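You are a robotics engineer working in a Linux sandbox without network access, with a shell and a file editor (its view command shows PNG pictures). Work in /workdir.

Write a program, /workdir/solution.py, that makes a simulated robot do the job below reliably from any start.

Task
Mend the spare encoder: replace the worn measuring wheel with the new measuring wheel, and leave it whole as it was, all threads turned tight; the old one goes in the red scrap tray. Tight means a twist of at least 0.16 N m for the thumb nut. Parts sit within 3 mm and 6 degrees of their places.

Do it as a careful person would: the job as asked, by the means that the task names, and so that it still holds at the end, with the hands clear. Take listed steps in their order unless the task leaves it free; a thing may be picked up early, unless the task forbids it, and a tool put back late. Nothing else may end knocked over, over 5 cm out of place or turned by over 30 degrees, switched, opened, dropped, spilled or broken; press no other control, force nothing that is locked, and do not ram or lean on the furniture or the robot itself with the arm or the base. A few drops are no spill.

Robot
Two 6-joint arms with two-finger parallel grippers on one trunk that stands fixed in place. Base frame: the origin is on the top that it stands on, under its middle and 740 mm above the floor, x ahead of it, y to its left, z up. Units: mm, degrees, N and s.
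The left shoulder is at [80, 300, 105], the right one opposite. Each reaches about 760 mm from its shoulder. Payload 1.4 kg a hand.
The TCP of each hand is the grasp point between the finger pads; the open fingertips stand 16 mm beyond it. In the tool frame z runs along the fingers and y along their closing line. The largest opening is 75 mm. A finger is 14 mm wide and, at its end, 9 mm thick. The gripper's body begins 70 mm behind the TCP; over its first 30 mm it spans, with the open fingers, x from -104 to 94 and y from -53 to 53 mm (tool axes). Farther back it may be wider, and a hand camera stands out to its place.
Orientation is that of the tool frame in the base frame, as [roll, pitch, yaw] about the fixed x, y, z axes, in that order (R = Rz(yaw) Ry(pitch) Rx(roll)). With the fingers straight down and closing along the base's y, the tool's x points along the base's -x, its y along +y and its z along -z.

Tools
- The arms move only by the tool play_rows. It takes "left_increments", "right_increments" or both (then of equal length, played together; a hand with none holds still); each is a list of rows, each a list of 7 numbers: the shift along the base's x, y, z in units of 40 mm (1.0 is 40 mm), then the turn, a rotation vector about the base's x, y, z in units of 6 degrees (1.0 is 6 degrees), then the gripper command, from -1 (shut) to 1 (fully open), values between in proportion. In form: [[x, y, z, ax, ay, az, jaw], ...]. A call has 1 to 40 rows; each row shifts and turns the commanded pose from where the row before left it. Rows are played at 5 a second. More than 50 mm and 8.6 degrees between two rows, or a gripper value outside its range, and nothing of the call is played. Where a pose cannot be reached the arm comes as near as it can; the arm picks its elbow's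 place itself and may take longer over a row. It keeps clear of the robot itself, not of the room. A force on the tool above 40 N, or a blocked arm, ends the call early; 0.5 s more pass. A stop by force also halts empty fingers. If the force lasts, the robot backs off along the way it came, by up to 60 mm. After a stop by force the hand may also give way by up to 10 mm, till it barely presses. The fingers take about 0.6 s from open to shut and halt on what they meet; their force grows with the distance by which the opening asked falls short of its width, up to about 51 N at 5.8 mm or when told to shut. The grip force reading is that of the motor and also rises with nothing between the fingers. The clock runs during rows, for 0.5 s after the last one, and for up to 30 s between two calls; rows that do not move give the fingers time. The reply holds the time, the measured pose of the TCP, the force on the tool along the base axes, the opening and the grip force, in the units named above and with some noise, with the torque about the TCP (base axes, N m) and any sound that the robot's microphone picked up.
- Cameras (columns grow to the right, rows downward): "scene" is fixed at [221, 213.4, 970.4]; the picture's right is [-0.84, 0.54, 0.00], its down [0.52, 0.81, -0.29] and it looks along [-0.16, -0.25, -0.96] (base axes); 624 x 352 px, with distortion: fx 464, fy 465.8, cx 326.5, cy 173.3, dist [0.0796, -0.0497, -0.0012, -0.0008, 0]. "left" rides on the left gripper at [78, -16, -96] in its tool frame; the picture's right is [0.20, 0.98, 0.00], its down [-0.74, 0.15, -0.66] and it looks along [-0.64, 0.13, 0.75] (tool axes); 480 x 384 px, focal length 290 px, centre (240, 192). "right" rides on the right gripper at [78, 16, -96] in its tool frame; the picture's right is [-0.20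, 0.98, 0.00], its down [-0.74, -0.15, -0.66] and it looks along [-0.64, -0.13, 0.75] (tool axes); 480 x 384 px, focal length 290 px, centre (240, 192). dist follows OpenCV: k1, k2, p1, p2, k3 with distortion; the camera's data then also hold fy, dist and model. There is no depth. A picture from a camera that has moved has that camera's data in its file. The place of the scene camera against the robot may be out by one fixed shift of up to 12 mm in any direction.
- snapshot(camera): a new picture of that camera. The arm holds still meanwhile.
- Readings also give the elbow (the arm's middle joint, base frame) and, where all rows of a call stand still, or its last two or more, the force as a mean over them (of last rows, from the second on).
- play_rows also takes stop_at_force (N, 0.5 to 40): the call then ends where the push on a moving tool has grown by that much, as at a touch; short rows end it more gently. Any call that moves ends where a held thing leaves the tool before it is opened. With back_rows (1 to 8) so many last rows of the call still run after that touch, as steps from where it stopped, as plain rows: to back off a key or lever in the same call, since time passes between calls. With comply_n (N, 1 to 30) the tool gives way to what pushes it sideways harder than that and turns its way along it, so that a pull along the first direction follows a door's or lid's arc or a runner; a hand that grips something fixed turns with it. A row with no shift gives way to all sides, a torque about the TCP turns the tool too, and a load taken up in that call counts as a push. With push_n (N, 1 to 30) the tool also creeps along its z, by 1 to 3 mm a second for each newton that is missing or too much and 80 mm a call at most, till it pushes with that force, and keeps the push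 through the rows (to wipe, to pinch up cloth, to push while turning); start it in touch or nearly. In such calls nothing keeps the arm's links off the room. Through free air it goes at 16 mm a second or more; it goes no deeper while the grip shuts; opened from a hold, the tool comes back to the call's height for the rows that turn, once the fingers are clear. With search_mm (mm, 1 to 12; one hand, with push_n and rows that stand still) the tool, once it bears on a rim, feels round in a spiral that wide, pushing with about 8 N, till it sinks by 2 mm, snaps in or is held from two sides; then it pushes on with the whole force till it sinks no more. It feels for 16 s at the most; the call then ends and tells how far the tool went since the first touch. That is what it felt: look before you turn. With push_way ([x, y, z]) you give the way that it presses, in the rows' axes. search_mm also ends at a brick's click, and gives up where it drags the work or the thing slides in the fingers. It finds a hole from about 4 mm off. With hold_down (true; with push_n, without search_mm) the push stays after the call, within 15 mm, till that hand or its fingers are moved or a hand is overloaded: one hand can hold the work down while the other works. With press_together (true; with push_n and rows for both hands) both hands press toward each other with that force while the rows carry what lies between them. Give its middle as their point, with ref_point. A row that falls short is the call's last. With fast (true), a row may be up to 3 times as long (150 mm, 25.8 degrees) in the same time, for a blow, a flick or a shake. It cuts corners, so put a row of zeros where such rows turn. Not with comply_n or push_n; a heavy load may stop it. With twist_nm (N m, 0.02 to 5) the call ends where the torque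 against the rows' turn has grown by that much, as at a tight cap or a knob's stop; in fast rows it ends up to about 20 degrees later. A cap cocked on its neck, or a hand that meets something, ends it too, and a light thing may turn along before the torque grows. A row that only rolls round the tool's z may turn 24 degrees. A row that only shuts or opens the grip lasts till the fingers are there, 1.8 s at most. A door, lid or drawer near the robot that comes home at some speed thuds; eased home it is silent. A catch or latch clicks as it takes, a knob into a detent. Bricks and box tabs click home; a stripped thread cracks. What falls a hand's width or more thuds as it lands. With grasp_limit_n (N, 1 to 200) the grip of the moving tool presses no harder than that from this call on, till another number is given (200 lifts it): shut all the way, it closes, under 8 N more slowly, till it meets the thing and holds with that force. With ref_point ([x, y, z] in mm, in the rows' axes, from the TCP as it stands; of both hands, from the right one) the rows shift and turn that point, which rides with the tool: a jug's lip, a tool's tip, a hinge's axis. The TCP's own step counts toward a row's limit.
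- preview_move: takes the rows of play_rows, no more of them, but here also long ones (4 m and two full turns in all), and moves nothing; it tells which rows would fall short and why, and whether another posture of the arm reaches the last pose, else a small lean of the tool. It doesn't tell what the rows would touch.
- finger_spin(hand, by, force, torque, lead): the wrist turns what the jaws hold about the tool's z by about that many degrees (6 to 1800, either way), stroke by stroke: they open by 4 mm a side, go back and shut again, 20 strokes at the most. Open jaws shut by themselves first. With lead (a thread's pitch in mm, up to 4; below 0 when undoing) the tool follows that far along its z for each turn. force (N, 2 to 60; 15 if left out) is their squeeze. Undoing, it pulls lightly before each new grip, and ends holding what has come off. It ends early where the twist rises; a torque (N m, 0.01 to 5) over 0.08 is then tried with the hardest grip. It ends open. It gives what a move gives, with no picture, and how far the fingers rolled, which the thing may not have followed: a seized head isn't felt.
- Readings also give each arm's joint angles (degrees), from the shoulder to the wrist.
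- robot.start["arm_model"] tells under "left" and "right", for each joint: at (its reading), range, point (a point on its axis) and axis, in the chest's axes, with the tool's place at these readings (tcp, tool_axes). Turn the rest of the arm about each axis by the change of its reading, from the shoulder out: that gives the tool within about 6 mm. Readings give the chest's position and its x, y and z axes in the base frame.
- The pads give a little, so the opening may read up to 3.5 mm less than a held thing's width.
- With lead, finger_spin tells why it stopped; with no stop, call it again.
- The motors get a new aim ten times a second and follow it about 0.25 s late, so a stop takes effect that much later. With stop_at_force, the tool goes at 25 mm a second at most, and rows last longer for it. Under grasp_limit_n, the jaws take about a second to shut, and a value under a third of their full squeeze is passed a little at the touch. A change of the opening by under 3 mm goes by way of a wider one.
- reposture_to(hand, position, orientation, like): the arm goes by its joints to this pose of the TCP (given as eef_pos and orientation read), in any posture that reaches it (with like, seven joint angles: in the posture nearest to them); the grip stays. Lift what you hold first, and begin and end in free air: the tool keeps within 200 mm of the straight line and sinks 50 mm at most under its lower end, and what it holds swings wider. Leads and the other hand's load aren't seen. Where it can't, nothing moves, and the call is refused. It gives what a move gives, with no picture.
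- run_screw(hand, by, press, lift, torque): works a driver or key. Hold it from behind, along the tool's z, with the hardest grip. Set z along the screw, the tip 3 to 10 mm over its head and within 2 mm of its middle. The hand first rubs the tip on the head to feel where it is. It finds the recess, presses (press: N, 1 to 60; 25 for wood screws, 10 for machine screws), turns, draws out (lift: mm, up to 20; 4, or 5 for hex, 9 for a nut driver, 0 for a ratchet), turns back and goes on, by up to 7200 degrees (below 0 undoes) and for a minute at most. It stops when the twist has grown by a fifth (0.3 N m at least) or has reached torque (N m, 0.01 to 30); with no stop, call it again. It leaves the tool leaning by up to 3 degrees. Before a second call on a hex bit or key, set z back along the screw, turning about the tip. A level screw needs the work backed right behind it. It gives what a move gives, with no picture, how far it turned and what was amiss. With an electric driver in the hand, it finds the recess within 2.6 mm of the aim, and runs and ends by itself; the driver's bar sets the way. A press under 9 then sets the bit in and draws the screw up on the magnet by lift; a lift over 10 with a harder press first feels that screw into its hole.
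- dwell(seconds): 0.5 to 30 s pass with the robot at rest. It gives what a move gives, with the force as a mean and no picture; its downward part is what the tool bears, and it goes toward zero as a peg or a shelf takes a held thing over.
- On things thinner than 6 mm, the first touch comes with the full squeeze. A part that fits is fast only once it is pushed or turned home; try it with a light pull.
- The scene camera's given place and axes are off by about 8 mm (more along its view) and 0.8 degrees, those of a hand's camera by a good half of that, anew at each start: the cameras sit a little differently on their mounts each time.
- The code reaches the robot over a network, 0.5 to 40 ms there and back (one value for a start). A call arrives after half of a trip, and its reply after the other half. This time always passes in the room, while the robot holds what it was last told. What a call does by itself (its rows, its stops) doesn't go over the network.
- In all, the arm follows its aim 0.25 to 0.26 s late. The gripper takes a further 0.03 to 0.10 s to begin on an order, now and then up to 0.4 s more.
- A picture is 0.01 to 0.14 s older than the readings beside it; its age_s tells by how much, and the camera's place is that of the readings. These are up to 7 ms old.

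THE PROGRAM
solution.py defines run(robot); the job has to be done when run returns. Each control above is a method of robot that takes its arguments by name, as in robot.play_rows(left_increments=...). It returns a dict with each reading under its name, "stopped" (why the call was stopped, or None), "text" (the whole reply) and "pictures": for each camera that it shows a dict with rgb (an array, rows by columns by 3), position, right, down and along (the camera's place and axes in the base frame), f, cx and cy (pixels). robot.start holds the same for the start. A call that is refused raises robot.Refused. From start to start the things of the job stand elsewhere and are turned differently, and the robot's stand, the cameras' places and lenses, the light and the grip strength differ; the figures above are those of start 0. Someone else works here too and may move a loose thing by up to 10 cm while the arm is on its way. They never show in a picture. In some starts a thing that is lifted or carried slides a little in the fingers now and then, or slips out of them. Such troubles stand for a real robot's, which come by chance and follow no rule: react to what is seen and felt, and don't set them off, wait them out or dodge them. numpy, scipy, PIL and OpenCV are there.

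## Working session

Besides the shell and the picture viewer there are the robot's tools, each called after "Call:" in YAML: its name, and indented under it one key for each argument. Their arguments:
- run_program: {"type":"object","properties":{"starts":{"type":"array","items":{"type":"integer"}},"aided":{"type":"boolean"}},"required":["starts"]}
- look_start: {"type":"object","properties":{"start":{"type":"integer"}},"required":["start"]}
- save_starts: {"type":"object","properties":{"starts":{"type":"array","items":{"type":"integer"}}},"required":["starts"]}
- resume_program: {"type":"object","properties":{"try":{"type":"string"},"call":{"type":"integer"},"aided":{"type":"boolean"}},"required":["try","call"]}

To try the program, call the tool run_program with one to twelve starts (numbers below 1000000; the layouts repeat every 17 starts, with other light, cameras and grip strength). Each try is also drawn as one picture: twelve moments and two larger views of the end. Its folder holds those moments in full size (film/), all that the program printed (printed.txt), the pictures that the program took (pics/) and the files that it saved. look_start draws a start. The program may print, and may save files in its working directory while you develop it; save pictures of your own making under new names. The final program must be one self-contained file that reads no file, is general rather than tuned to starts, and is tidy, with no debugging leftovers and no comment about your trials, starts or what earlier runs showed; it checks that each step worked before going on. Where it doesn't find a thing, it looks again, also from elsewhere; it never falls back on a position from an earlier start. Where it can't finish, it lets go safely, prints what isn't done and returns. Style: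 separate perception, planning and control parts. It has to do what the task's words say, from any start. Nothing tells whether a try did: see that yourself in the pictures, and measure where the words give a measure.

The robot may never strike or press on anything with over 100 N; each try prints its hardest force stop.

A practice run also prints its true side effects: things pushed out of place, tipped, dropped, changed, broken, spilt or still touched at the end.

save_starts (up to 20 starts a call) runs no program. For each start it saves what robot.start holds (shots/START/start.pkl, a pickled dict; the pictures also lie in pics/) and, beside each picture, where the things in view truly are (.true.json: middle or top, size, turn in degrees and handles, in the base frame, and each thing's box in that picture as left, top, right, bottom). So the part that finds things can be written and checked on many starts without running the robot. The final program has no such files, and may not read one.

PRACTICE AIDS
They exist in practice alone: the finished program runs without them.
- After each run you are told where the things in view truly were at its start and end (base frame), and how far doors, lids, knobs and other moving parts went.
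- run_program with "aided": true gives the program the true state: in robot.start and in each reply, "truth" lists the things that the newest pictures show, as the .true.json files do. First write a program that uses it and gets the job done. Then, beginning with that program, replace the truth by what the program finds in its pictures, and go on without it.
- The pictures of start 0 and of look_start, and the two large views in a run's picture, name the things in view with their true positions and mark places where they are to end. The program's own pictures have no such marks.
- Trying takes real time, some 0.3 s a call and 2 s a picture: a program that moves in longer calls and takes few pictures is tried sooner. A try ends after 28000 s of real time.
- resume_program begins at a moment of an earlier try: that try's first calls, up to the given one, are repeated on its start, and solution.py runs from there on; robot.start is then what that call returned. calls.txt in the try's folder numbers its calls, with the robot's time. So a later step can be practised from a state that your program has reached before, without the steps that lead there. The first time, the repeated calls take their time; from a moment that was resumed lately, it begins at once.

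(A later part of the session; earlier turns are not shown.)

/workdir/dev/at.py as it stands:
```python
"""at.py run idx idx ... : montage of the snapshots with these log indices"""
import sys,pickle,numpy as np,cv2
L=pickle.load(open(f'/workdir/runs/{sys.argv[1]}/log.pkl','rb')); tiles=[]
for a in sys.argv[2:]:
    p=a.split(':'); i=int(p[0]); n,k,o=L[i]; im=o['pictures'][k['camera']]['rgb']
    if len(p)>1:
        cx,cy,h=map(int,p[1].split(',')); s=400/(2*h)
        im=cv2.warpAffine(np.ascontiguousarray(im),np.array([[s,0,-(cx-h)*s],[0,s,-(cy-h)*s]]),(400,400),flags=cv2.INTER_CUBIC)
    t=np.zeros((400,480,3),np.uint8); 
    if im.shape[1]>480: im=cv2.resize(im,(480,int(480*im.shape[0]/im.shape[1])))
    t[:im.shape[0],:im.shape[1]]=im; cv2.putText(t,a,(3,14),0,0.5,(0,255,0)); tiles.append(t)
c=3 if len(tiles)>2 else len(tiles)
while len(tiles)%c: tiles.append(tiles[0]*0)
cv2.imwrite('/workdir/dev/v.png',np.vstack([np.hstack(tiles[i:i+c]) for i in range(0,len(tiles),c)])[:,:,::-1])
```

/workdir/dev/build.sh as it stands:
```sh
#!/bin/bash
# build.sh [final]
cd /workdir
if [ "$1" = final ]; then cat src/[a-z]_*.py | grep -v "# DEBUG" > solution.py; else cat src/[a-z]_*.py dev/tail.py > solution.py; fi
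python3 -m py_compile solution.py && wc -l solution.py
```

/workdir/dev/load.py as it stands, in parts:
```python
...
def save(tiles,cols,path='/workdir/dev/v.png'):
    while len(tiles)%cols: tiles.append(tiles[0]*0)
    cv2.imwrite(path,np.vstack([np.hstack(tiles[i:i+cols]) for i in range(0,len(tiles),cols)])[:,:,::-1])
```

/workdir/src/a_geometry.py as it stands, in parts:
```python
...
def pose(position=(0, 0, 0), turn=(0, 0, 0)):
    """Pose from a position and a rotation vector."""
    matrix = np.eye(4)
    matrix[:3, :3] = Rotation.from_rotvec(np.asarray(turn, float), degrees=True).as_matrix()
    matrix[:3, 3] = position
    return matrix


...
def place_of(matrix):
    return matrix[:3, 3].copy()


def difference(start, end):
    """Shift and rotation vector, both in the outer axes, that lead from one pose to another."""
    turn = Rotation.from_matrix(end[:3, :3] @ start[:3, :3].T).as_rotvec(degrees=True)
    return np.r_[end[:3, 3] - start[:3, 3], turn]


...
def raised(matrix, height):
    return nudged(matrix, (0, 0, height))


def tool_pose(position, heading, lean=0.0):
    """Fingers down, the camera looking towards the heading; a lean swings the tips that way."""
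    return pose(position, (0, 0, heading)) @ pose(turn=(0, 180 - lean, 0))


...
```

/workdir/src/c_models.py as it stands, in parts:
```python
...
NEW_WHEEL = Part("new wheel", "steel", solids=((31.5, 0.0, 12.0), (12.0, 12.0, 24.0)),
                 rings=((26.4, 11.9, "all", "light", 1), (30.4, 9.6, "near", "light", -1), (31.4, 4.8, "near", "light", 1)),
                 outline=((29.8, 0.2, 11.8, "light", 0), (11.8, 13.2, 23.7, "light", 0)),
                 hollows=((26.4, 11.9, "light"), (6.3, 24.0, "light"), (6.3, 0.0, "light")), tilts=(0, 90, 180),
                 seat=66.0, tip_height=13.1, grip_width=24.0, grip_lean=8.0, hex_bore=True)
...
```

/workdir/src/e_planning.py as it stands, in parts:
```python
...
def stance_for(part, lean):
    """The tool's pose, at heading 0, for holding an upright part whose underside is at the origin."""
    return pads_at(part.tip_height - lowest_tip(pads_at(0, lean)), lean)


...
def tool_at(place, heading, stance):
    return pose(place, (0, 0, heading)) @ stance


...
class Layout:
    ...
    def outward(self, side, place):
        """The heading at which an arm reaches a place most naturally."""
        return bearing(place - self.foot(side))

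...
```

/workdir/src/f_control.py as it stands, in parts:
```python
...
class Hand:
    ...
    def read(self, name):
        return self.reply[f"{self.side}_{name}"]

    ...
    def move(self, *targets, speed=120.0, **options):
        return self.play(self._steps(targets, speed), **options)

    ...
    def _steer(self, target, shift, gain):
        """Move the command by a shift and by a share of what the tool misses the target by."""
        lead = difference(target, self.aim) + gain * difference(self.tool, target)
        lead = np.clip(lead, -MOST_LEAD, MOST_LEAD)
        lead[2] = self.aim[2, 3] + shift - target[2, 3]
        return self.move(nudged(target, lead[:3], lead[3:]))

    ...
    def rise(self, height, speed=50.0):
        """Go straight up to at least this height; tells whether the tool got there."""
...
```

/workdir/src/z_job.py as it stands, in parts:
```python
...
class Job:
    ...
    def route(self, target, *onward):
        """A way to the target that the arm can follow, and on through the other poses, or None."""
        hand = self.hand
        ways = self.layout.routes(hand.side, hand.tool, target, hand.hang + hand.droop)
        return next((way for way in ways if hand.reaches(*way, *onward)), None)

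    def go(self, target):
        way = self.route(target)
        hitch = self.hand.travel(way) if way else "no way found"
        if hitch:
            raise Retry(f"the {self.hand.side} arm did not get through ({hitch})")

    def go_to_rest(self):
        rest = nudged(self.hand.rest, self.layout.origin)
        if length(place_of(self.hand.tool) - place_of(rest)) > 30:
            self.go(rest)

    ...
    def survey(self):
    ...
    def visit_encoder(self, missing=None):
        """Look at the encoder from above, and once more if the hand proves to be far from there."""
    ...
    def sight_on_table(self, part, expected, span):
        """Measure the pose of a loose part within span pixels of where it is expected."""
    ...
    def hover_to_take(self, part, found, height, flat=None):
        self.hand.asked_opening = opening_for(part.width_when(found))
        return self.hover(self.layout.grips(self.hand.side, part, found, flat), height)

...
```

```bash
cd /workdir; cat > dev/dbg.sh <<'EOF'
#!/bin/bash
# dbg.sh RUN [from-pattern] : debug lines with the number of the call before them
awk '/^[0-9]/{n=$1} /^##/{print n, substr($0,4,200)}' /workdir/runs/$1/trace.txt | grep -v "rise \|mount\|^[0-9]* fix"
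EOF
chmod +x dev/dbg.sh; dev/dbg.sh 022_start228 | sed -n 18,110p | cut -c1-170
```

```text
186 spot worn wheel [194.6  -2.    0. ]
187 hover right [195.9  -2.6  29.9] heading 90 lean 8 rank 0
190 spot worn wheel [180.  126.4   0. ]
190 lying worn wheel [(22, 178, -157), (22, 179, 178), (21, 179, 135), (10, 140, 17), (8, 142, 21), (8, 163, -147), (7, 140, -33)] [188.4  -6.1  -1.1] [np.float64(0.58)]
190 lying worn wheel [(50, 174, -50), (49, 174, -51), (49, 175, -52), (30, 168, -30), (26, 170, -24), (22, 161, -148), (22, 166, -6)] [186.2  -8.2  -4.1] [np.float64(0.68
191 hover right [188.   -8.   24.7] heading -87 lean -12 rank 0
194 table worn wheel [190.6  -6.4   2.1] 177 -107 0.62 26
195 hover right [192.9  -6.3  30.4] heading -83 lean -12 rank 0
201 table worn wheel [190.   -6.    2.3] 177 -142 0.63 27
204 miss [-1.7 -0.3 -0.1 -0.1  0.1  0. ] 0.0
215 hover right [ 203.2 -139.8   32.4] heading 0 lean -10 rank 0
225 spot scrap tray [ 195.2 -144.6    0. ]
237 set down [ 195.7 -143.2    2. ] 178
245 table worn wheel [ 193.8 -146.5    5.7] 178 -68 0.66 31
245 spot scrap tray [212. -74.   0.]
245 Setback: the worn wheel is not in the tray.
246 hover right [ 193.5 -147.8   35.7] heading 30 lean 8 rank 0
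249 spot worn wheel [ 198.9 -137.1    0. ]
250 hover right [ 197.7 -137.8   29.9] heading -15 lean 8 rank 0
253 spot worn wheel [ 202. -143.    0.]
253 lying worn wheel [(36, 179, -169), (36, 177, -153), (35, 178, -162), (34, 178, -134), (34, 176, -133), (34, 178, -139), (33, 178, 103)] [ 194.8 -143.9    1.1] [np.flo
253 lying worn wheel [(73, 177, -105), (73, 177, -104), (73, 177, -108), (72, 176, -107), (71, 177, -103), (71, 177, -103), (71, 177, -99)] [ 196.4 -143.9    2.9] [np.flo
254 hover right [ 195.4 -147.7   30.6] heading 27 lean 25 rank 0
257 table worn wheel [ 196.2 -143.9    2.1] 178 -160 0.62 28
258 hover right [ 195.6 -149.1   28.9] heading 32 lean 32 rank 0
264 table worn wheel [ 196.4 -143.1    2.9] 179 -137 0.68 32
268 miss [ 0.3 -0.   1.9  0.  -0.3  0.1] 0.0
272 hover right [325.1  20.7  24.2] heading 30 lean 33 rank 0
281 set down [329.8  30.7  -1.2] 178
293 hover right [328.9  29.7  29.9] heading 0 lean 8 rank 0
296 spot worn wheel [326.3  22.7   0. ]
297 hover right [324.9  22.6  29.9] heading -45 lean 8 rank 0
300 spot worn wheel [330.2  24.1   0. ]
300 lying worn wheel [(28, 176, 108), (23, 176, 1), (23, 179, 57), (23, 177, -33), (22, 170, -145), (19, 171, -177), (17, 140, 45)] [325.   24.   -4.3] [np.float64(0.63)]
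300 lying worn wheel [(49, 171, 166), (47, 178, -8), (46, 178, -15), (44, 170, 174), (40, 170, 169), (39, 176, 11), (34, 174, 178)] [327.7  23.1  -0.6] [np.float64(0.57)]
301 hover right [328.8  22.8  29. ] heading -64 lean -1 rank 0
304 table worn wheel [327.   23.5  -0.1] 172 151 0.58 23
305 hover right [327.8  23.1  29.5] heading -79 lean 0 rank 0
312 table worn wheel [327.9  23.1  -0.5] 171 139 0.54 21
314 miss [ -1.2  -1.  -10.9  -0.6   0.6   0.3] 7.5
315 Setback: the fingers did not get down to the worn wheel.
319 hover right [327.   22.   29.4] heading 0 lean 8 rank 0
322 spot worn wheel [326.4  22.1   0. ]
323 hover right [325.1  22.   29.9] heading -45 lean 8 rank 0
326 spot worn wheel [330.2  24.1   0. ]
326 lying worn wheel [(25, 175, 131), (23, 176, 100), (23, 172, -142), (22, 170, -145), (21, 171, -151), (20, 175, -79), (16, 136, 46)] [324.9  24.2  -4.2] [np.float64(0.
326 lying worn wheel [(46, 170, 167), (45, 171, 175), (44, 171, 166), (43, 171, 177), (42, 170, 176), (40, 172, 177), (21, 141, 39)] [327.6  23.1  -0.2] [np.float64(0.57)
327 hover right [328.9  22.8  29.6] heading -63 lean -2 rank 0
330 table worn wheel [327.   24.5   0.2] 171 150 0.57 23
331 hover right [327.8  24.   29.8] heading -80 lean -1 rank 0
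338 table worn wheel [327.1  23.6  -0.4] 178 -153 0.56 22
341 miss [-1.5 -1.2 -6.3 -0.7  0.7  0.1] 6.7
343 Setback: the fingers did not get down to the worn wheel.
347 hover right [326.3  22.6  29.5] heading 0 lean 8 rank 0
350 spot worn wheel [325.6  22.    0. ]
351 hover right [324.2  21.9  29.9] heading -45 lean 8 rank 0
354 spot worn wheel [330.4  24.3   0. ]
354 lying worn wheel [(27, 177, 105), (22, 171, -143), (20, 171, -111), (20, 172, -148), (19, 174, -79), (17, 135, 44), (17, 177, -168)] [325.1  24.8  -4.4] [np.float64(0
354 lying worn wheel [(50, 171, 169), (46, 171, 177), (43, 171, 177), (42, 172, -178), (41, 171, 174), (30, 175, -155), (21, 140, 37)] [328.3  23.3  -1.1] [np.float64(0.5
355 hover right [329.3  23.1  28.5] heading -61 lean -1 rank 0
358 table worn wheel [327.6  23.7  -0.8] 172 157 0.58 24
359 hover right [328.4  23.4  28.7] heading -73 lean 0 rank 0
366 table worn wheel [328.4  23.1  -0.9] 171 146 0.5 17
368 miss [ -1.   -1.8 -10.3  -0.6   0.5   0.1] 7.3
370 Setback: the fingers did not get down to the worn wheel.
374 hover right [327.5  22.   29. ] heading 0 lean 8 rank 0
377 spot worn wheel [325.9  22.2   0. ]
378 hover right [324.5  22.1  29.9] heading -45 lean 8 rank 0
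381 spot worn wheel [330.2  24.5   0. ]
381 lying worn wheel [(27, 174, 123), (25, 175, 93), (23, 174, 18), (23, 176, -14), (20, 170, -147), (20, 170, -150), (19, 174, -70)] [325.1  24.5  -5. ] [np.float64(0.61
381 lying worn wheel [(48, 171, 166), (46, 172, 168), (46, 177, -2), (45, 176, 7), (42, 171, 172), (42, 178, -74), (41, 171, 174)] [327.8  23.5  -0.7] [np.float64(0.57)]
382 hover right [329.   23.2  29. ] heading -64 lean -1 rank 0
385 table worn wheel [327.4  24.4   0.6] 171 145 0.55 22
386 hover right [328.2  23.7  30.2] heading -85 lean -1 rank 0
391 table worn wheel [328.1  23.   -0.5] 172 131 0.57 23
395 miss [-0.5 -0.7 -0.4 -0.7  0.4  0.1] 0.0
399 hover right [211.9 -75.6  31.8] heading 30 lean 8 rank 0
402 spot scrap tray [ 208.2 -102.5    0. ]
403 hover right [ 207.3 -103.9   31.8] heading 0 lean 8 rank 0
406 spot scrap tray [ 209.  -129.5    0. ]
407 hover right [ 207.9 -130.8   31.8] heading 0 lean 8 rank 0
410 spot scrap tray [ 207.7 -135.4    0. ]
422 set down [ 208.5 -134.5    3.2] 180
430 table worn wheel [ 204.2 -138.7    3.2] 178 -132 0.66 31
430 spot scrap tray [ 213.2 -130.8    0. ]
433 hover left [ 30.4 159.   29.9] heading -45 lean 8 rank 0
436 table new wheel [ 22.4 155.   -1. ] 0 119 0.81 70
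437 hover left [ 23.8 155.2  28.9] heading -67 lean 8 rank 0
442 table new wheel [ 20.3 154.6  -1.1] 1 83 0.9 74
444 miss [ -0.5   3.5 -12.2   0.9  -0.2   0.3] 9.9
445 Setback: the fingers did not get down to the new wheel.
448 hover left [ 21.5 155.3  28.8] heading -45 lean 8 rank 0
451 spot new wheel [ 24.8 156.8   0. ]
```

```bash
cd /workdir && dev/dbg.sh 022_start228 | sed -n 110,135p | cut -c1-170; grep -E "^(30[5-9]|31[0-5]|43[6-9]|44[0-6]) " runs/022_start228/trace.txt | cut -c1-260; python3 dev/at.py 022_start228 245 304 312 436 442 451
```

```text
451 spot new wheel [ 24.8 156.8   0. ]
564 hover left [ 24.4 158.1  29.9] heading 30 lean 8 rank 8
567 spot new wheel [ 26.7 155.    0. ]
567 lying new wheel [(58, 2, 107), (20, 167, 45), (16, 162, 49), (14, 162, 22), (10, 139, 156), (10, 151, 77), (9, 138, 139)] [ 23.1 155.2  -2.5] [np.float64(0.64)]
567 lying new wheel [(131, 1, -112), (30, 168, 75), (28, 171, 52), (24, 167, 74), (21, 163, 87), (12, 125, -91), (10, 147, 135)] [ 27.1 156.4  -1.8] [np.float64(0.72)]
571 hover left [ 28.3 157.3  28.5] heading -45 lean 8 rank 0
577 table new wheel [ 22.5 154.9  -1.5] 0 132 0.87 75
578 hover left [ 23.9 155.   28.6] heading -66 lean 8 rank 0
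583 table new wheel [ 20.6 154.9  -0.9] 0 96 0.88 72
585 miss [ -0.1   2.4 -13.3   0.6  -0.4   0.2] 8.6
586 Setback: the fingers did not get down to the new wheel.
589 hover left [ 21.8 155.6  29. ] heading -45 lean 8 rank 0
592 spot new wheel [ 24.  156.5   0. ]
719 hover left [ 23.6 157.9  29.9] heading 30 lean 8 rank 9
722 spot new wheel [ 25.8 155.8   0. ]
722 lying new wheel [(61, 1, 68), (20, 167, 42), (15, 161, 48), (14, 137, 149), (14, 161, 21), (9, 158, 73), (8, 140, 152)] [ 22.9 155.7  -1.5] [np.float64(0.65)]
722 lying new wheel [(135, 1, -114), (31, 168, 74), (24, 167, 74), (20, 166, 82), (19, 166, 34), (12, 145, 147), (11, 122, -88)] [ 26.6 156.9  -1.5] [np.float64(0.73)]
726 hover left [ 27.9 157.7  28.7] heading -45 lean 8 rank 0
732 table new wheel [ 22.5 154.7  -1.2] 0 109 0.87 75
733 hover left [ 23.9 154.9  28.8] heading -68 lean 8 rank 0
739 table new wheel [ 20.7 155.   -1.8] 1 82 0.89 73
741 miss [ -0.    4.  -14.    1.   -0.3   0.2] 9.3
742 Setback: the fingers did not get down to the new wheel.
747 hover left [ 21.9 155.7  28.1] heading -45 lean 8 rank 0
750 spot new wheel [ 23. 157.   0.]
877 hover left [ 22.6 158.3  29.9] heading 30 lean 8 rank 9
305 reaches<<genexpr><route<hover<hover_to_take<take every row is in reach
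306 reaches<<genexpr><route<go<hover<hover_to_take<t every row is in reach
307 travel<_dropping_travel<go<hover<hover_to_take<t t419.7 r d[ -1.    0.3  -9.5  -0.6   0.1 -15.1] p[324.1, 27.8, 68.7] o[179.5, -3.2, 149.8] F[4.8, 5.7, 1.5] Mz0.05 w74.8 g0.0 
308 _steer<lower<take_from_table<take<scrap<persist t420.4 r d[  1.9   0.9 -12.    0.3  -0.4  -0.5] p[325.1, 29.0, 59.2] o[179.0, -3.1, 149.5] F[2.9, 4.1, 0.7] Mz0.04 w74.8 g0.0 
309 _steer<lower<take_from_table<take<scrap<persist t421.1 r d[  1.2   0.1 -10.4   0.1  -0.1  -0.3] p[326.3, 28.9, 49.7] o[178.7, -3.1, 149.2] F[0.3, 0.3, 0.4] Mz0.09 w74.8 g0.0 
310 _steer<lower<take_from_table<take<scrap<persist t421.9 r d[ 0.4  0.1 -0.9 -0.1 -0.  -0.1] p[327.2, 29.2, 49.4] o[178.6, -2.9, 148.9] F[3.0, 3.4, 1.0] Mz0.06 w74.8 g0.0 
311 _steer<lower<take_from_table<take<scrap<persist t422.6 r d[-0.2 -0.1 -2.  -0.1  0.1  0.1] p[326.8, 29.2, 48.4] o[178.7, -3.0, 148.9] F[-0.6, -0.5, -0.2] Mz0.02 w74.8 g0.1 
312 look<sight_on_table<take_from_table<take<scrap<p right new m [32, 167, 12] y-81 t0; clamp [255, 85, 5] y-71 t0; thumb [189, 146, 11] y-11 t0; worn  [326, 30, 12] y126 t180
313 _steer<lower<lower_round<take_from_table<take<sc t423.5 r d[ 0.7 -0.4 -6.  -0.1  0.   0.1] p[328.2, 29.6, 45.9] o[178.2, -2.9, 148.8] F[-0.3, 1.7, 1.4] Mz-0.03 w74.8 g0.0 
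314 _steer<lower<lower_round<take_from_table<take<sc t424.2 r d[ 0.  0. -6.  0.  0.  0.] p[329.0, 29.7, 42.3] o[178.0, -2.8, 148.8] F[0.1, 0.7, 1.4] Mz0.02 w74.8 g0.0 
315 relax<ease_off<lower_round<take_from_table<take< t424.9 r d[0.  0.  8.5 0.  0.  0. ] p[327.4, 28.2, 44.1] o[178.6, -3.0, 148.7] F[-4.8, -2.7, -1.2] Mz0.0 w74.8 g0.0 
436 look<sight_on_table<take_from_table<take<fit<per left new m [32, 167, 12] y-81 t0; thumb [189, 146, 11] y-11 t0; worn  [208, -133, 16] y-149 t180
437 reaches<<genexpr><route<hover<hover_to_take<take every row is in reach
438 reaches<<genexpr><route<go<hover<hover_to_take<t every row is in reach
439 travel<_dropping_travel<go<hover<hover_to_take<t t548.0 l d[ -6.6  -3.8 -11.    0.3  -1.6 -23.6] p[20.0, 145.3, 70.9] o[175.3, 8.2, 7.9] F[0.1, 0.4, 1.4] Mz0.07 w39.7 g0.1 
440 _steer<lower<take_from_table<take<fit<persist t548.7 l d[ -0.4   1.3 -12.    0.4  -0.4  -0.1] p[20.1, 147.3, 65.8] o[175.7, 7.7, 7.5] F[0.9, -3.3, 10.1] Mz0.05 w39.7 g0.1 
441 _steer<lower<take_from_table<take<fit<persist t549.5 l d[ -0.4  -0.1 -12.    0.   -0.1   0.2] p[17.8, 144.1, 51.3] o[175.4, 7.8, 7.5] F[-2.0, -2.5, 6.5] Mz-0.01 w39.6 g0.0 
442 look<sight_on_table<take_from_table<take<fit<per left new m [32, 167, 12] y-81 t0; thumb [189, 146, 11] y-11 t0; worn  [208, -133, 16] y-149 t180
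443 _steer<lower<lower_round<take_from_table<take<fi t550.3 l d[-0.3  1.8 -6.   0.2 -0.1  0.2] p[17.5, 143.3, 50.3] o[174.8, 8.0, 7.4] F[-0.5, -4.0, 13.4] Mz-0.01 w39.6 g0.0 
444 _steer<lower<lower_round<take_from_table<take<fi t551.1 l d[ 0.  0. -6.  0.  0.  0.] p[17.8, 143.2, 49.2] o[174.9, 7.9, 7.4] F[-0.1, -2.6, 17.4] Mz0.0 w39.6 g0.1 
445 relax<ease_off<lower_round<take_from_table<take< t551.8 l d[ 0.   0.  10.9  0.   0.   0. ] p[17.8, 143.1, 51.0] o[174.7, 8.0, 7.4] F[0.8, -2.7, 8.4] Mz0.01 w39.6 g0.1 
446 rise<withdraw<free_hand<persist t553.1 l d[ 0.   0.  26.1  0.   0.   0. ] p[19.1, 146.9, 66.6] o[175.8, 7.5, 7.4] F[0.9, 0.0, -2.3] Mz-0.02 w39.8 g0.0 
```

View /workdir/dev/v.png

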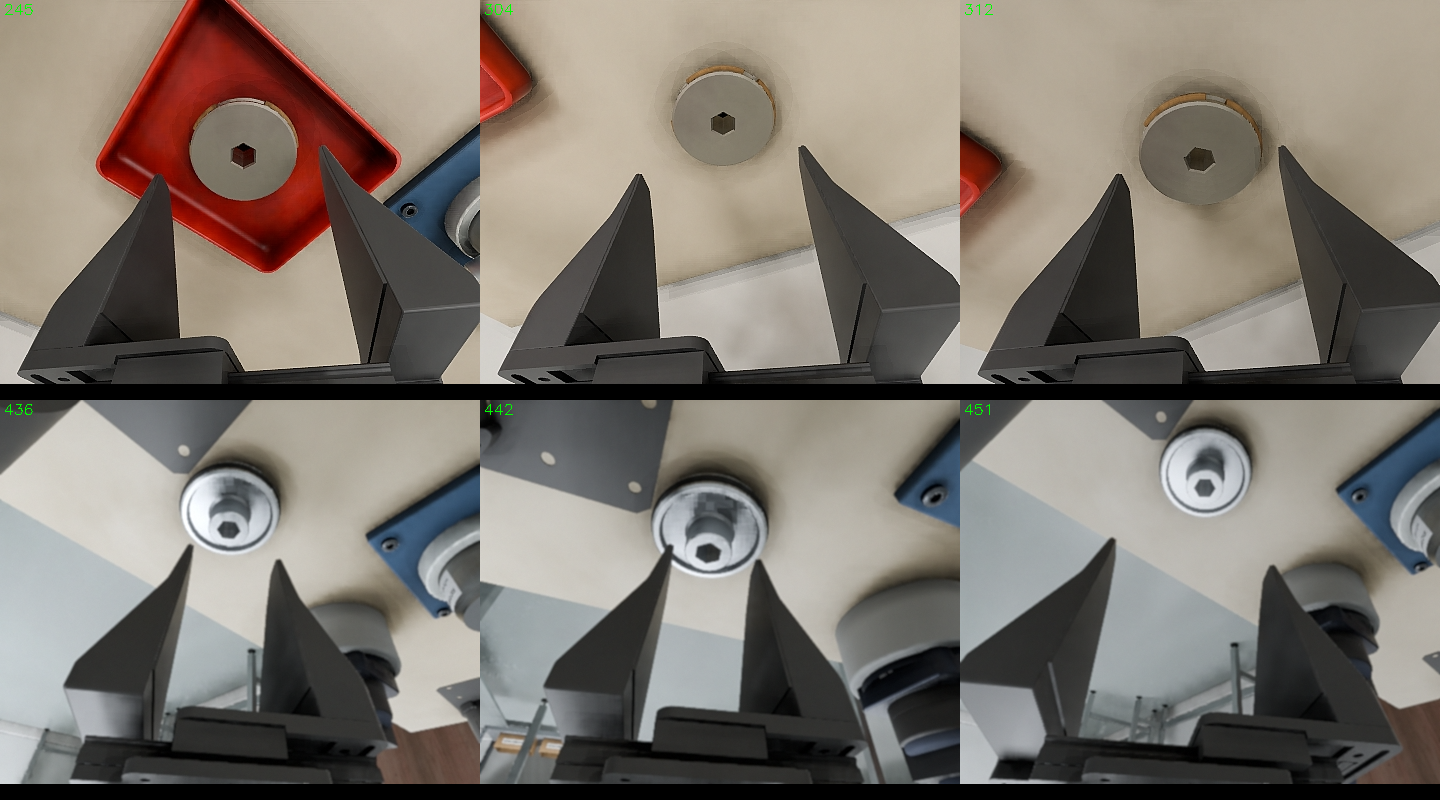

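```bash
cd /workdir && for r in 019_start7 018_start7; do grep -n "hover new" runs/$r/trace.txt; n=$(grep -n "hover new" runs/$r/trace.txt | sed -n 2p | cut -d: -f1); sed -n "$n,+14p" runs/$r/trace.txt | cut -c1-230; done; python3 - <<'EOF'
import pickle
L=pickle.load(open('/workdir/runs/022_start228/log.pkl','rb'))
for i in (435,439,440,441,443,444): print(i,L[i][2].get('left_joint angles'),L[i][2].get('left_elbow'),L[i][2].get('left_moment'))
print(L[0][2]['arm_model']['left']['range'])
EOF
ls runs/022_start228/film
```

```text
258:## hover new wheel [ 14.4 169.7   0. ] heading -45 lean 8 gap 3
264:## hover new wheel [  8.9 163.1   2.6] heading -50 lean 8 gap 14
290:## hover new wheel [250.  10.   0.] heading 0 lean 12 gap 32
308:## hover new wheel [250.3  11.   -0. ] heading 0 lean 8 gap 40
314:## hover new wheel [250.5   8.8  -0.6] heading -5 lean 8 gap 39
## hover new wheel [  8.9 163.1   2.6] heading -50 lean 8 gap 14
217 reaches<<genexpr><route<go<hover_over<take_from_ every row is in reach
218 travel<go<hover_over<take_from_table<take<fit<pe t308.8 l d[-5.4 -6.8 -7.4  0.  -0.4 -6.7] p[20.9, 144.4, 71.3] o[176.2, 8.9, 22.3] F[1.2, 0.5, 1.2] Mz0.01 w40.4 g0.0 
219 _steer<lower<take_from_table<take<fit<persist t309.6 l d[ -0.9   2.3 -12.   -0.3   0.2   0.4] p[19.6, 146.4, 59.3] o[176.3, 8.8, 22.0] F[-0.7, -3.2, 3.4] Mz0.01 w40.4 g0.1 
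220 _steer<lower<take_from_table<take<fit<persist t310.3 l d[ 0.   0.9 -4.6 -0.4  0.3  0.7] p[19.9, 147.7, 54.2] o[176.1, 9.1, 22.4] F[1.0, -2.1, 1.1] Mz-0.06 w40.4 g0.2 
221 look<sight_on_table<take_from_table<take<fit<per left new m [32, 167, 12] y-81 t0; clamp [256, 85, 5] y-78 t0; thumb [189, 150, 11] y-31 t0; worn  [206, -132, 16] y-101 t0
## table new wheel [  8.  162.6   2.8] [0.4 0.7] 0.9 73
222 _steer<lower<lower_round<take_from_table<take<fi t311.1 l d[-0.8 -0.4 -6.  -0.2  0.1  0.4] p[18.7, 146.8, 48.2] o[175.8, 9.4, 22.8] F[1.4, -1.5, 2.7] Mz-0.03 w40.4 g0.0 
223 _steer<lower<lower_round<take_from_table<take<fi t311.8 l d[ 0.   0.3 -6.   0.1  0.   0. ] p[17.9, 146.1, 42.9] o[175.5, 9.8, 22.8] F[0.3, -1.2, 2.6] Mz-0.07 w40.4 g0.0 
224 _steer<lower<lower_round<take_from_table<take<fi t312.6 l d[ 0.6  0.7 -5.   0.4 -0.2  0. ] p[17.7, 145.3, 38.4] o[175.2, 10.2, 22.8] F[0.1, -1.5, 2.2] Mz0.03 w40.4 g0.1 
## miss [ 1.   1.9 -0.5  1.  -1.  -0.1] 0.0
225 grip<grasp<take_from_table<take<fit<persist t313.5 l d[ 0.   0.   0.  -0.1  0.4 -0. ] p[18.1, 145.4, 38.1] o[175.4, 10.2, 23.0] F[-2.6, 2.1, 2.9] Mz0.04 w22.8 g52.1 
226 rise<take_from_table<take<fit<persist t314.6 l d[ 0.   0.  22.8 -0.1  0.4 -0. ] p[20.6, 151.1, 54.5] o[176.6, 9.5, 23.3] F[-1.4, 0.6, -3.3] Mz0.06 w22.8 g52.3 
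227 rise<take_from_table<take<fit<persist t315.4 l d[ 0.   0.   4.4 -0.1  0.4 -0. ] p[20.7, 151.1, 58.7] o[176.6, 10.0, 23.1] F[-3.2, -0.3, -1.6] Mz0.05 w22.8 g52.1 
228 look<take_from_table<take<fit<persist left new m [34, 172, 33] y-80 t1; clamp [256, 85, 5] y-78 t0; thumb [189, 150, 11] y-31 t0; worn  [206, -132, 16] y-101 t0
239:## hover new wheel [ 14.4 169.7   0. ] heading -45 lean 8 gap 3
245:## hover new wheel [  8.6 162.7   2.1] heading -49 lean 8 gap 15
## hover new wheel [  8.6 162.7   2.1] heading -49 lean 8 gap 15
199 reaches<<genexpr><route<go<hover_over<take_from_ every row is in reach
200 travel<go<hover_over<take_from_table<take<fit<pe t354.5 l d[-5.8 -7.1 -7.9 -0.  -0.4 -5.6] p[19.6, 150.6, 63.2] o[176.0, 9.9, 25.7] F[1.7, 1.0, -2.3] Mz0.05 w40.5 g0.0 
201 _steer<lower<take_from_table<take<fit<persist t355.3 l d[-0.4 -2.2 -8.5  0.1 -0.3 -1.3] p[18.1, 145.8, 60.4] o[175.6, 10.1, 24.3] F[0.4, -1.9, 2.3] Mz0.05 w40.5 g0.1 
202 _steer<lower<take_from_table<take<fit<persist t356.0 l d[ 0.7  1.2 -5.7  0.4 -0.4 -0.4] p[18.7, 147.2, 54.9] o[175.7, 9.8, 24.0] F[-0.2, 0.4, 1.8] Mz0.06 w40.5 g0.0 
203 look<sight_on_table<take_from_table<take<fit<per left new m [32, 167, 12] y-81 t0; clamp [257, 85, 5] y-78 t0; thumb [190, 146, 11] y-12 t0; worn  [211, -134, 16] y-101 t0
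## table new wheel [  8.2 162.    2.1] [0.6 0.9] 0.86 69
204 _steer<lower<lower_round<take_from_table<take<fi t356.9 l d[ 0.  -0.3 -6.   0.3 -0.2 -0.2] p[18.4, 147.2, 48.4] o[175.9, 9.5, 24.0] F[0.9, -0.9, 1.7] Mz0.05 w40.5 g0.1 
205 _steer<lower<lower_round<take_from_table<take<fi t357.6 l d[ 0.2 -0.3 -6.   0.  -0.1 -0.1] p[18.4, 147.0, 42.0] o[176.1, 9.4, 23.9] F[0.3, -0.1, 1.1] Mz0.07 w40.5 g0.1 
206 _steer<lower<lower_round<take_from_table<take<fi t358.3 l d[ 0.2 -0.1 -4.3 -0.1 -0.  -0. ] p[18.0, 146.3, 38.2] o[176.0, 9.5, 23.9] F[0.8, -0.6, 2.0] Mz0.05 w40.5 g0.3 
## miss [ 0.7  0.5 -0.5  0.1 -0.6 -0.1]
207 grip<grasp<take_from_table<take<fit<persist t359.3 l d[ 0.   0.   0.  -0.1  0.4 -0. ] p[18.3, 146.2, 38.0] o[176.0, 9.5, 23.5] F[-0.9, -1.0, 1.9] Mz0.03 w23.2 g52.0 
208 rise<take_from_table<take<fit<persist t360.4 l d[ 0.   0.  20.7 -0.1  0.4 -0. ] p[19.3, 149.0, 52.6] o[176.5, 9.1, 23.2] F[1.0, 0.0, -4.1] Mz-0.01 w23.2 g52.4 
209 rise<take_from_table<take<fit<persist t361.1 l d[ 0.   0.   6.1 -0.1  0.4 -0. ] p[19.3, 148.0, 58.8] o[176.4, 9.5, 23.3] F[-1.4, 0.7, -3.1] Mz0.07 w23.2 g52.0 
210 look<take_from_table<take<fit<persist left new m [32, 168, 33] y-81 t0; clamp [257, 85, 5] y-78 t0; thumb [190, 146, 11] y-12 t0; worn  [211, -134, 16] y-101 t0
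435 [109.6, -28.8, 0.0, 135.3, 63.6, 87.4, -38.3] [96.8, 402.0, 336.1] [0.0, -0.06, 0.03]
439 [113.2, -28.4, 0.0, 137.3, 62.7, 85.5, -58.2] [101.1, 397.1, 335.6] [-0.03, 0.0, 0.07]
440 [113.8, -28.0, 0.0, 138.3, 62.0, 85.7, -58.1] [102.0, 393.0, 339.4] [0.43, -0.08, 0.05]
441 [113.9, -26.8, 0.0, 141.0, 57.8, 85.7, -58.0] [100.4, 390.2, 340.3] [0.31, -0.11, -0.01]
443 [114.2, -27.2, 0.0, 141.5, 57.1, 86.0, -57.7] [99.6, 391.0, 341.5] [0.57, -0.02, -0.01]
444 [114.2, -27.0, 0.0, 141.7, 56.8, 86.0, -57.7] [103.6, 391.6, 340.9] [0.97, -0.08, 0.0]
[[-148.0, 173.0], [-88.0, 118.0], [0.0, 0.0], [2.0, 175.0], [-88.0, 88.0], [2.0, 178.0], [-118.0, 118.0]]
00_0s.png
01_32s.png
02_67s.png
03_91s.png
04_133s.png
05_191s.png
06_264s.png
07_375s.png
08_528s.png
09_619s.png
10_726s.png
11_818s.png
```

```bash
cd /workdir && sed -n '440,450p' runs/022_start228/calls.txt | cut -c1-150; grep -n " 55[01]\.[0-9]" runs/022_start228/calls.txt | cut -c1-150 | head; cat > solution.py <<'EOF'
def run(robot):
    print(robot.start['left_eef_pos'], robot.start['left_wrist_force'])
    robot.snapshot(camera='scene')
    robot.snapshot(camera='right')
EOF
```

```text
440 548.7 s play_rows
441 549.5 s play_rows
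442 549.5 s snapshot
443 550.3 s play_rows
444 551.1 s play_rows
445 551.8 s play_rows
446 553.1 s play_rows
447 553.9 s play_rows
448 554.0 s preview_move
449 554.0 s preview_move
450 555.5 s play_rows
443:443 550.3 s play_rows
444:444 551.1 s play_rows
445:445 551.8 s play_rows
```

Call:
resume_program:
  try: "022_start228"
  call: 444

```text
start 228: the program ran to its end; ended at 553 s after 2 calls; force stops 0; side effects: wheel worn was dropped, not set down; picture: runs/023_start228/film.png
truly, at the start (base frame, mm): new measuring wheel middle [32.0, 167.0, 12.0], turned -81.0 degrees; thumb nut middle [130.0, 30.0, 111.0], turned -90.0 degrees; worn measuring wheel middle [130.0, 30.0, 78.0], turned -90.0 degrees; red scrap tray top [203.0, -133.0, 4.0], turned -91.0 degrees; scrap tray middle [203.0, -133.0, 14.0], turned -91.0 degrees
truly, at the end (base frame, mm): new measuring wheel middle [32.0, 164.0, 12.0], turned -82.0 degrees; clamp washer middle [255.0, 85.0, 5.0], turned -72.0 degrees; thumb nut middle [189.0, 146.0, 11.0], turned -11.0 degrees; worn measuring wheel middle [179.0, -20.0, 23.0], turned -58.0 degrees; red scrap tray top [203.0, -134.0, 4.0], turned -91.0 degrees; scrap tray middle [203.0, -134.0, 14.0], turned -91.0 degrees
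[15.5, 138.0, 39.8] [0.6, -5.1, 4.1]
```

```bash
cd /workdir && ls runs/023_start228 runs/023_start228/pics; cat runs/023_start228/calls.txt | tail -4; python3 - <<'EOF'
from PIL import Image
a=[Image.open(f'/workdir/runs/022_start228/film/{n}').convert('RGB') for n in ('09_619s.png','10_726s.png')]
print(a[0].size)
W=sum(i.width for i in a); o=Image.new('RGB',(W,a[0].height)); x=0
for i in a: o.paste(i,(x,0)); x+=i.width
o.save('/workdir/dev/v.png')
EOF
```

```text
runs/023_start228:
calls.txt
film
film.png
pics
printed.txt
solution.py

runs/023_start228/pics:
491_scene.json
491_scene.png
492_right.json
492_right.png
443 551.8 s play_rows
444 552.5 s play_rows
445 552.6 s snapshot
446 552.6 s snapshot
(640, 400)
```

View /workdir/runs/023_start228/film.png

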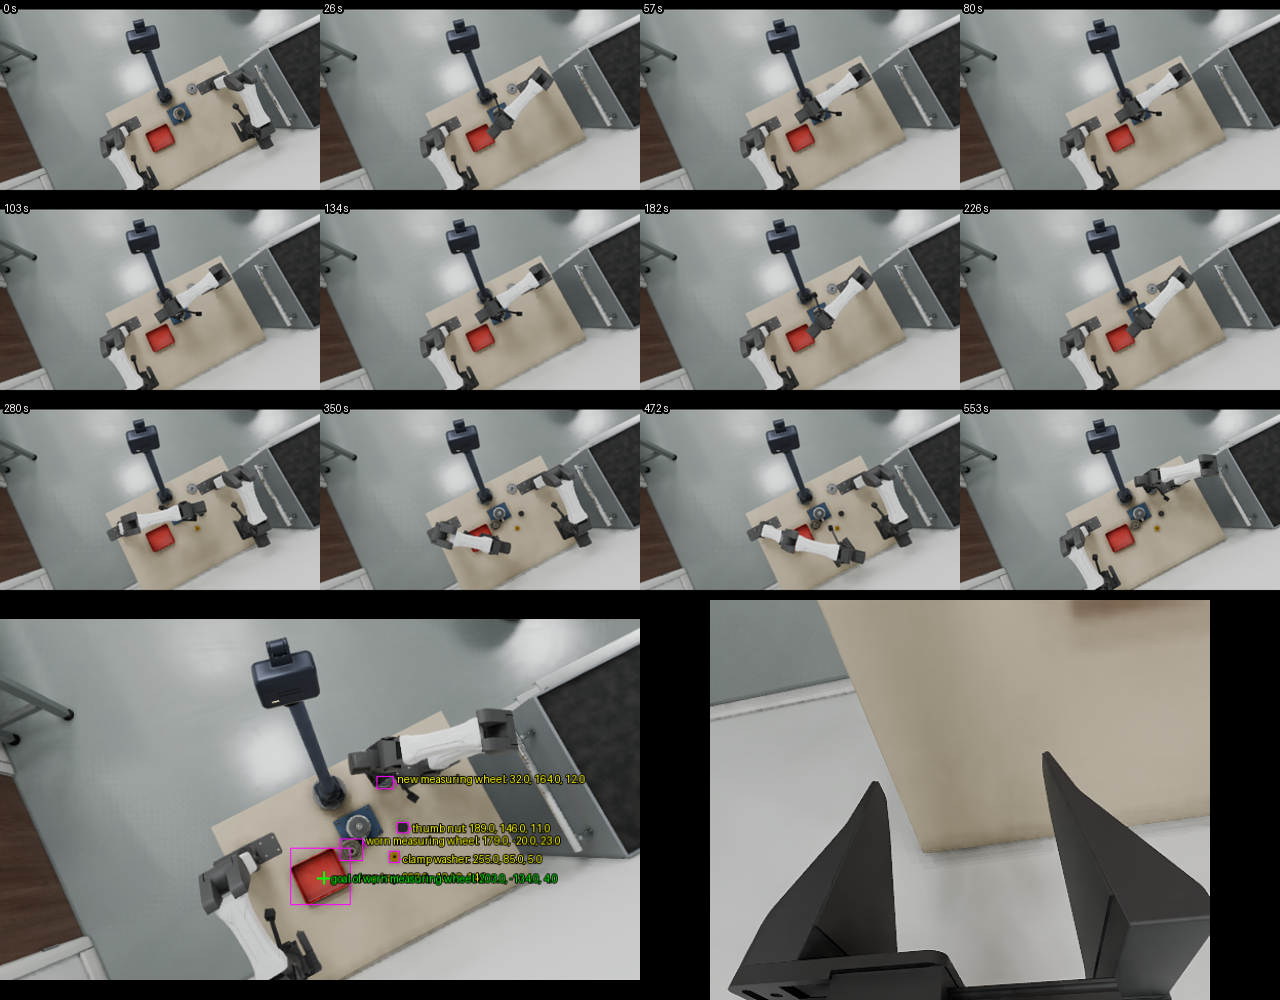

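```bash
cd /workdir && dev/build.sh >/dev/null && cat >> solution.py <<'EOF'

def _job(robot):
    job = Job(robot); job.survey(); L, R = job.hands; job.visit_encoder()
    lay = job.layout; place = lay.places[NEW_WHEEL]
    job.go_to_rest()
    L.asked_opening = 40
    job.hand = R
    R.move(tool_pose((260, -100, 190), 120, 40)); R.move(tool_pose((250, 20, 170), 150, 35))
    job.hand = L
    grip = job.hover_to_take(NEW_WHEEL, pose(place), 50)
    _, found = job.sight_on_table(NEW_WHEEL, pose(place), 50)
    for turn in (-45, -60, -68, -76):
        g = tool_at(place_of(found), lay.outward('left', place_of(found)) + turn, stance_for(NEW_WHEEL, 8))
        if not job.route(raised(g, 50), g): print('Unreachable', turn); continue
        job.go(raised(g, 50))
        for z in range(45, 4, -5):
            L._steer(g, -5, 0.5)
            print('Z', turn, z, difference(g, L.tool), L.read('wrist_force'), L.read('moment'), L.read('joint angles'))
        robot.snapshot(camera='right'); robot.snapshot(camera='scene')
        L.rise(90)
EOF
```

```text
(no output)
```

Call:
run_program:
  starts: [228]
  aided: true

```text
start 228: the program ran to its end; ended at 64 s after 72 calls; force stops 0; side effects: none; picture: runs/024_start228/film.png
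truly, at the start (base frame, mm): new measuring wheel middle [32.0, 167.0, 12.0], turned -81.0 degrees; thumb nut middle [130.0, 30.0, 111.0], turned -90.0 degrees; worn measuring wheel middle [130.0, 30.0, 78.0], turned -90.0 degrees; red scrap tray top [203.0, -133.0, 4.0], turned -91.0 degrees; scrap tray middle [203.0, -133.0, 14.0], turned -91.0 degrees
truly, at the end (base frame, mm): new measuring wheel middle [32.0, 167.0, 12.0], turned -81.0 degrees; clamp washer middle [130.0, 30.0, 95.0], turned -90.0 degrees; thumb nut middle [130.0, 30.0, 111.0], turned -90.0 degrees; worn measuring wheel middle [130.0, 30.0, 78.0], turned -90.0 degrees; red scrap tray top [203.0, -133.0, 4.0], turned -91.0 degrees; scrap tray middle [203.0, -133.0, 14.0], turned -91.0 degrees
86.2, -52.3]
Z -60 10 [-0.7 -1.4 14.9 -0.6  0.2 -0. ] [-2.4, -0.7, 5.7] [0.21, -0.1, 0.07] [113.5, -27.3, 0.0, 141.1, 57.4, 86.2, -52.3]
Z -60 5 [-0.7 -1.3 13.5 -0.3  0.3  0.1] [-2.7, -1.4, 9.0] [0.46, -0.14, 0.07] [113.3, -27.0, 0.0, 141.3, 57.1, 86.0, -52.3]
Z -68 45 [ 0.2 -0.7 47.   0.   0.1  0.2] [-0.9, -0.5, 0.4] [0.02, -0.04, 0.08] [113.7, -28.1, 0.0, 134.1, 66.6, 85.5, -59.8]
Z -68 40 [ 0.1  0.1 41.7  0.  -0.   0. ] [0.1, -2.3, 0.8] [0.03, -0.02, 0.08] [113.9, -28.1, 0.0, 135.4, 65.5, 85.6, -59.7]
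Z -68 35 [-0.2 -0.2 37.3 -0.1  0.1  0. ] [1.5, -1.0, 1.9] [0.04, 0.01, 0.04] [114.0, -28.0, 0.0, 136.4, 64.3, 85.6, -59.7]
Z -68 30 [-0.6 -0.7 32.6 -0.3  0.1  0.1] [1.2, -2.0, 2.1] [0.04, -0.04, -0.03] [114.0, -28.0, 0.0, 137.4, 63.1, 85.6, -59.6]
Z -68 25 [-0.2 -0.2 29.8 -0.2  0.   0.1] [0.7, -1.3, 5.9] [0.25, -0.05, -0.01] [114.1, -28.0, 0.0, 138.1, 62.4, 85.6, -59.6]
Z -68 20 [-0.7  0.  28.7 -0.2  0.  -0. ] [0.8, -1.4, 9.5] [0.39, -0.02, 0.04] [114.1, -28.0, 0.0, 138.3, 62.2, 85.7, -59.6]
Z -68 15 [-1.5 -3.1 18.  -0.7  0.2 -0.3] [0.5, -3.0, 3.1] [0.09, -0.05, 0.01] [114.2, -27.3, 0.0, 140.5, 58.9, 85.7, -59.9]
Z -68 10 [-2.  -3.1 15.  -0.9  0.3 -0.3] [-0.4, -2.7, 6.4] [0.23, -0.06, 0.0] [114.2, -27.3, 0.0, 141.1, 58.0, 85.7, -59.8]
Z -68 5 [-1.4 -3.4 14.  -0.7  0.3 -0.1] [-2.0, -0.8, 9.3] [0.37, -0.12, 0.05] [114.0, -27.2, 0.0, 141.3, 57.9, 85.6, -59.9]
Z -76 45 [ 0.2 -0.1 47.2  0.2 -0.3  0.3] [1.0, -1.7, 1.2] [0.04, -0.04, 0.03] [114.5, -28.1, 0.0, 134.1, 67.9, 85.4, -66.9]
Z -76 40 [ 0.2  0.2 42.2 -0.  -0.2 -0.1] [-0.5, -2.6, 2.5] [0.03, -0.06, 0.07] [114.6, -28.4, 0.0, 135.5, 66.7, 85.4, -67.1]
Z -76 35 [ 0.4  0.1 41.1 -0.3  0.   0. ] [-2.1, -0.1, 7.0] [0.29, -0.12, 0.11] [114.3, -28.7, 0.0, 135.9, 66.3, 85.3, -67.3]
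Z -76 30 [-0.7 -1.3 33.4 -0.5  0.2 -0.3] [0.0, -0.5, 1.2] [0.0, -0.08, 0.02] [114.5, -28.5, 0.0, 137.6, 64.1, 85.2, -67.5]
Z -76 25 [-0.7 -1.4 30.3 -0.5  0.2 -0.3] [-2.0, -0.8, 5.0] [0.18, -0.11, 0.02] [114.4, -28.4, 0.0, 138.2, 63.4, 85.2, -67.6]
Z -76 20 [-0.5 -1.6 29.1 -0.3  0.2 -0.4] [-1.6, -1.1, 9.5] [0.39, -0.16, 0.06] [114.4, -28.1, 0.0, 138.3, 63.1, 85.1, -67.6]
Z -76 15 [-1.7 -3.7 19.  -0.9  0.4 -0.3] [-0.2, -0.2, 2.9] [0.09, -0.03, -0.06] [114.5, -27.8, 0.0, 140.5, 60.0, 85.2, -67.5]
Z -76 10 [-2.  -3.7 15.2 -0.7  0.4 -0.3] [-2.5, -2.5, 4.9] [0.16, -0.1, -0.01] [114.5, -27.4, 0.0, 141.1, 59.2, 85.1, -67.5]
Z -76 5 [-2.7 -5.1 14.3 -1.4  0.6 -0.3] [-0.7, 0.8, 7.2] [0.47, -0.11, 0.03] [114.5, -27.7, 0.0, 141.6, 58.4, 85.2, -67.5]
```

```bash
cd /workdir && grep "## Z" runs/024_start228/trace.txt | head -18 | cut -c1-170; grep -n "^[0-9]* .* right \| right$" runs/024_start228/trace.txt | cut -c1-40; grep "^[0-9]*  \(right\|scene\)" runs/024_start228/trace.txt | cut -c1-30
```

```text
## Z -45 45 [ 0.5 -1.3 46.8 -0.4 -0.1  0.3] [1.1, -1.3, 2.0] [0.04, 0.0, -0.03] [112.0, -27.5, 0.0, 133.9, 63.7, 87.6, -38.4]
## Z -45 40 [-0.  -0.1 42.2  0.   0.   0.2] [0.9, 0.9, 1.1] [0.01, -0.05, 0.03] [112.1, -27.3, 0.0, 134.9, 62.9, 87.4, -38.4]
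## Z -45 35 [-0.4 -1.  37.4 -0.1 -0.   0.2] [1.1, -1.0, 3.2] [0.09, -0.12, 0.09] [112.2, -27.1, 0.0, 135.9, 61.6, 87.4, -38.4]
## Z -45 30 [-0.3  0.1 31.9  0.1 -0.1  0.1] [1.3, -1.4, 2.7] [0.03, -0.09, 0.02] [112.3, -27.1, 0.0, 137.1, 60.5, 87.5, -38.4]
## Z -45 25 [-0.8 -0.1 26.5 -0.1 -0.  -0.1] [0.3, -0.5, 1.9] [0.06, 0.0, -0.01] [112.5, -27.1, 0.0, 138.2, 59.1, 87.5, -38.4]
## Z -45 20 [-0.3  0.3 22.3 -0.1  0.1 -0. ] [-0.5, 0.6, 2.3] [0.07, -0.03, 0.08] [112.4, -27.1, 0.0, 139.3, 58.1, 87.5, -38.4]
## Z -45 15 [-0.4  0.3 16.9 -0.2  0.  -0.1] [-1.2, -0.3, 1.9] [0.05, -0.02, 0.05] [112.5, -26.9, 0.0, 140.4, 56.7, 87.5, -38.4]
## Z -45 10 [-0.7  0.6 12.   0.2  0.1 -0.3] [-1.9, -0.4, 1.4] [0.04, -0.05, 0.07] [112.3, -26.3, 0.0, 141.2, 55.7, 87.2, -38.6]
## Z -45 5 [-0.5  0.2  6.7  0.1  0.1 -0.3] [-1.1, -1.5, 2.2] [0.06, -0.06, -0.02] [112.3, -26.0, 0.0, 142.3, 54.2, 87.3, -38.8]
## Z -60 45 [ 1.1 -0.3 45.8 -0.1 -0.2  0.4] [0.9, -3.7, 2.9] [0.1, 0.04, 0.05] [113.3, -27.8, 0.0, 134.3, 65.4, 86.4, -52.0]
## Z -60 40 [-0.1  0.5 42.2  0.1 -0.   0.1] [0.5, -0.7, 2.0] [0.03, -0.03, 0.05] [113.5, -27.9, 0.0, 135.2, 64.6, 86.1, -52.1]
## Z -60 35 [-0.3 -0.1 37.2 -0.1  0.1 -0. ] [0.0, -0.5, 2.0] [0.03, -0.03, -0.01] [113.5, -27.8, 0.0, 136.3, 63.3, 86.2, -52.2]
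## Z -60 30 [-0.4 -0.7 33.  -0.2  0.1 -0. ] [0.5, -0.1, 0.7] [0.08, -0.03, 0.03] [113.5, -27.6, 0.0, 137.2, 62.1, 86.2, -52.3]
## Z -60 25 [-0.2  0.  27.3 -0.2  0.1 -0.1] [-0.3, 0.4, 1.1] [0.07, -0.04, 0.03] [113.5, -27.6, 0.0, 138.4, 60.9, 86.2, -52.3]
## Z -60 20 [-0.6 -0.2 22.3 -0.2  0.1 -0.2] [-0.8, -1.4, 2.8] [0.06, -0.03, 0.0] [113.6, -27.4, 0.0, 139.5, 59.6, 86.2, -52.3]
## Z -60 15 [-0.4 -1.1 17.9 -0.4  0.1 -0.1] [-0.6, 1.1, 1.4] [0.03, 0.01, 0.02] [113.5, -27.3, 0.0, 140.4, 58.3, 86.2, -52.3]
## Z -60 10 [-0.7 -1.4 14.9 -0.6  0.2 -0. ] [-2.4, -0.7, 5.7] [0.21, -0.1, 0.07] [113.5, -27.3, 0.0, 141.1, 57.4, 86.2, -52.3]
## Z -60 5 [-0.7 -1.3 13.5 -0.3  0.3  0.1] [-2.7, -1.4, 9.0] [0.46, -0.14, 0.07] [113.3, -27.0, 0.0, 141.3, 57.1, 86.0, -52.3]
14:8  t17.9 r d[-10.  120.  -20.   -3.6 
42:25  right new m [32, 167, 12] y-81 t0
66:40  right new m [32, 167, 12] y-81 t0
90:55  right new m [32, 167, 12] y-81 t0
114:70  right new m [32, 167, 12] y-81 t
25  right new m [32, 167, 12] 
26  scene new m [32, 167, 12] 
40  right new m [32, 167, 12] 
41  scene new m [32, 167, 12] 
55  right new m [32, 167, 12] 
56  scene new m [32, 167, 12] 
70  right new m [32, 167, 12] 
71  scene new m [32, 167, 12] 
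```

```bash
cd /workdir && python3 dev/at.py 024_start228 25 55 70 26 56 71
```

```text
(no output)
```

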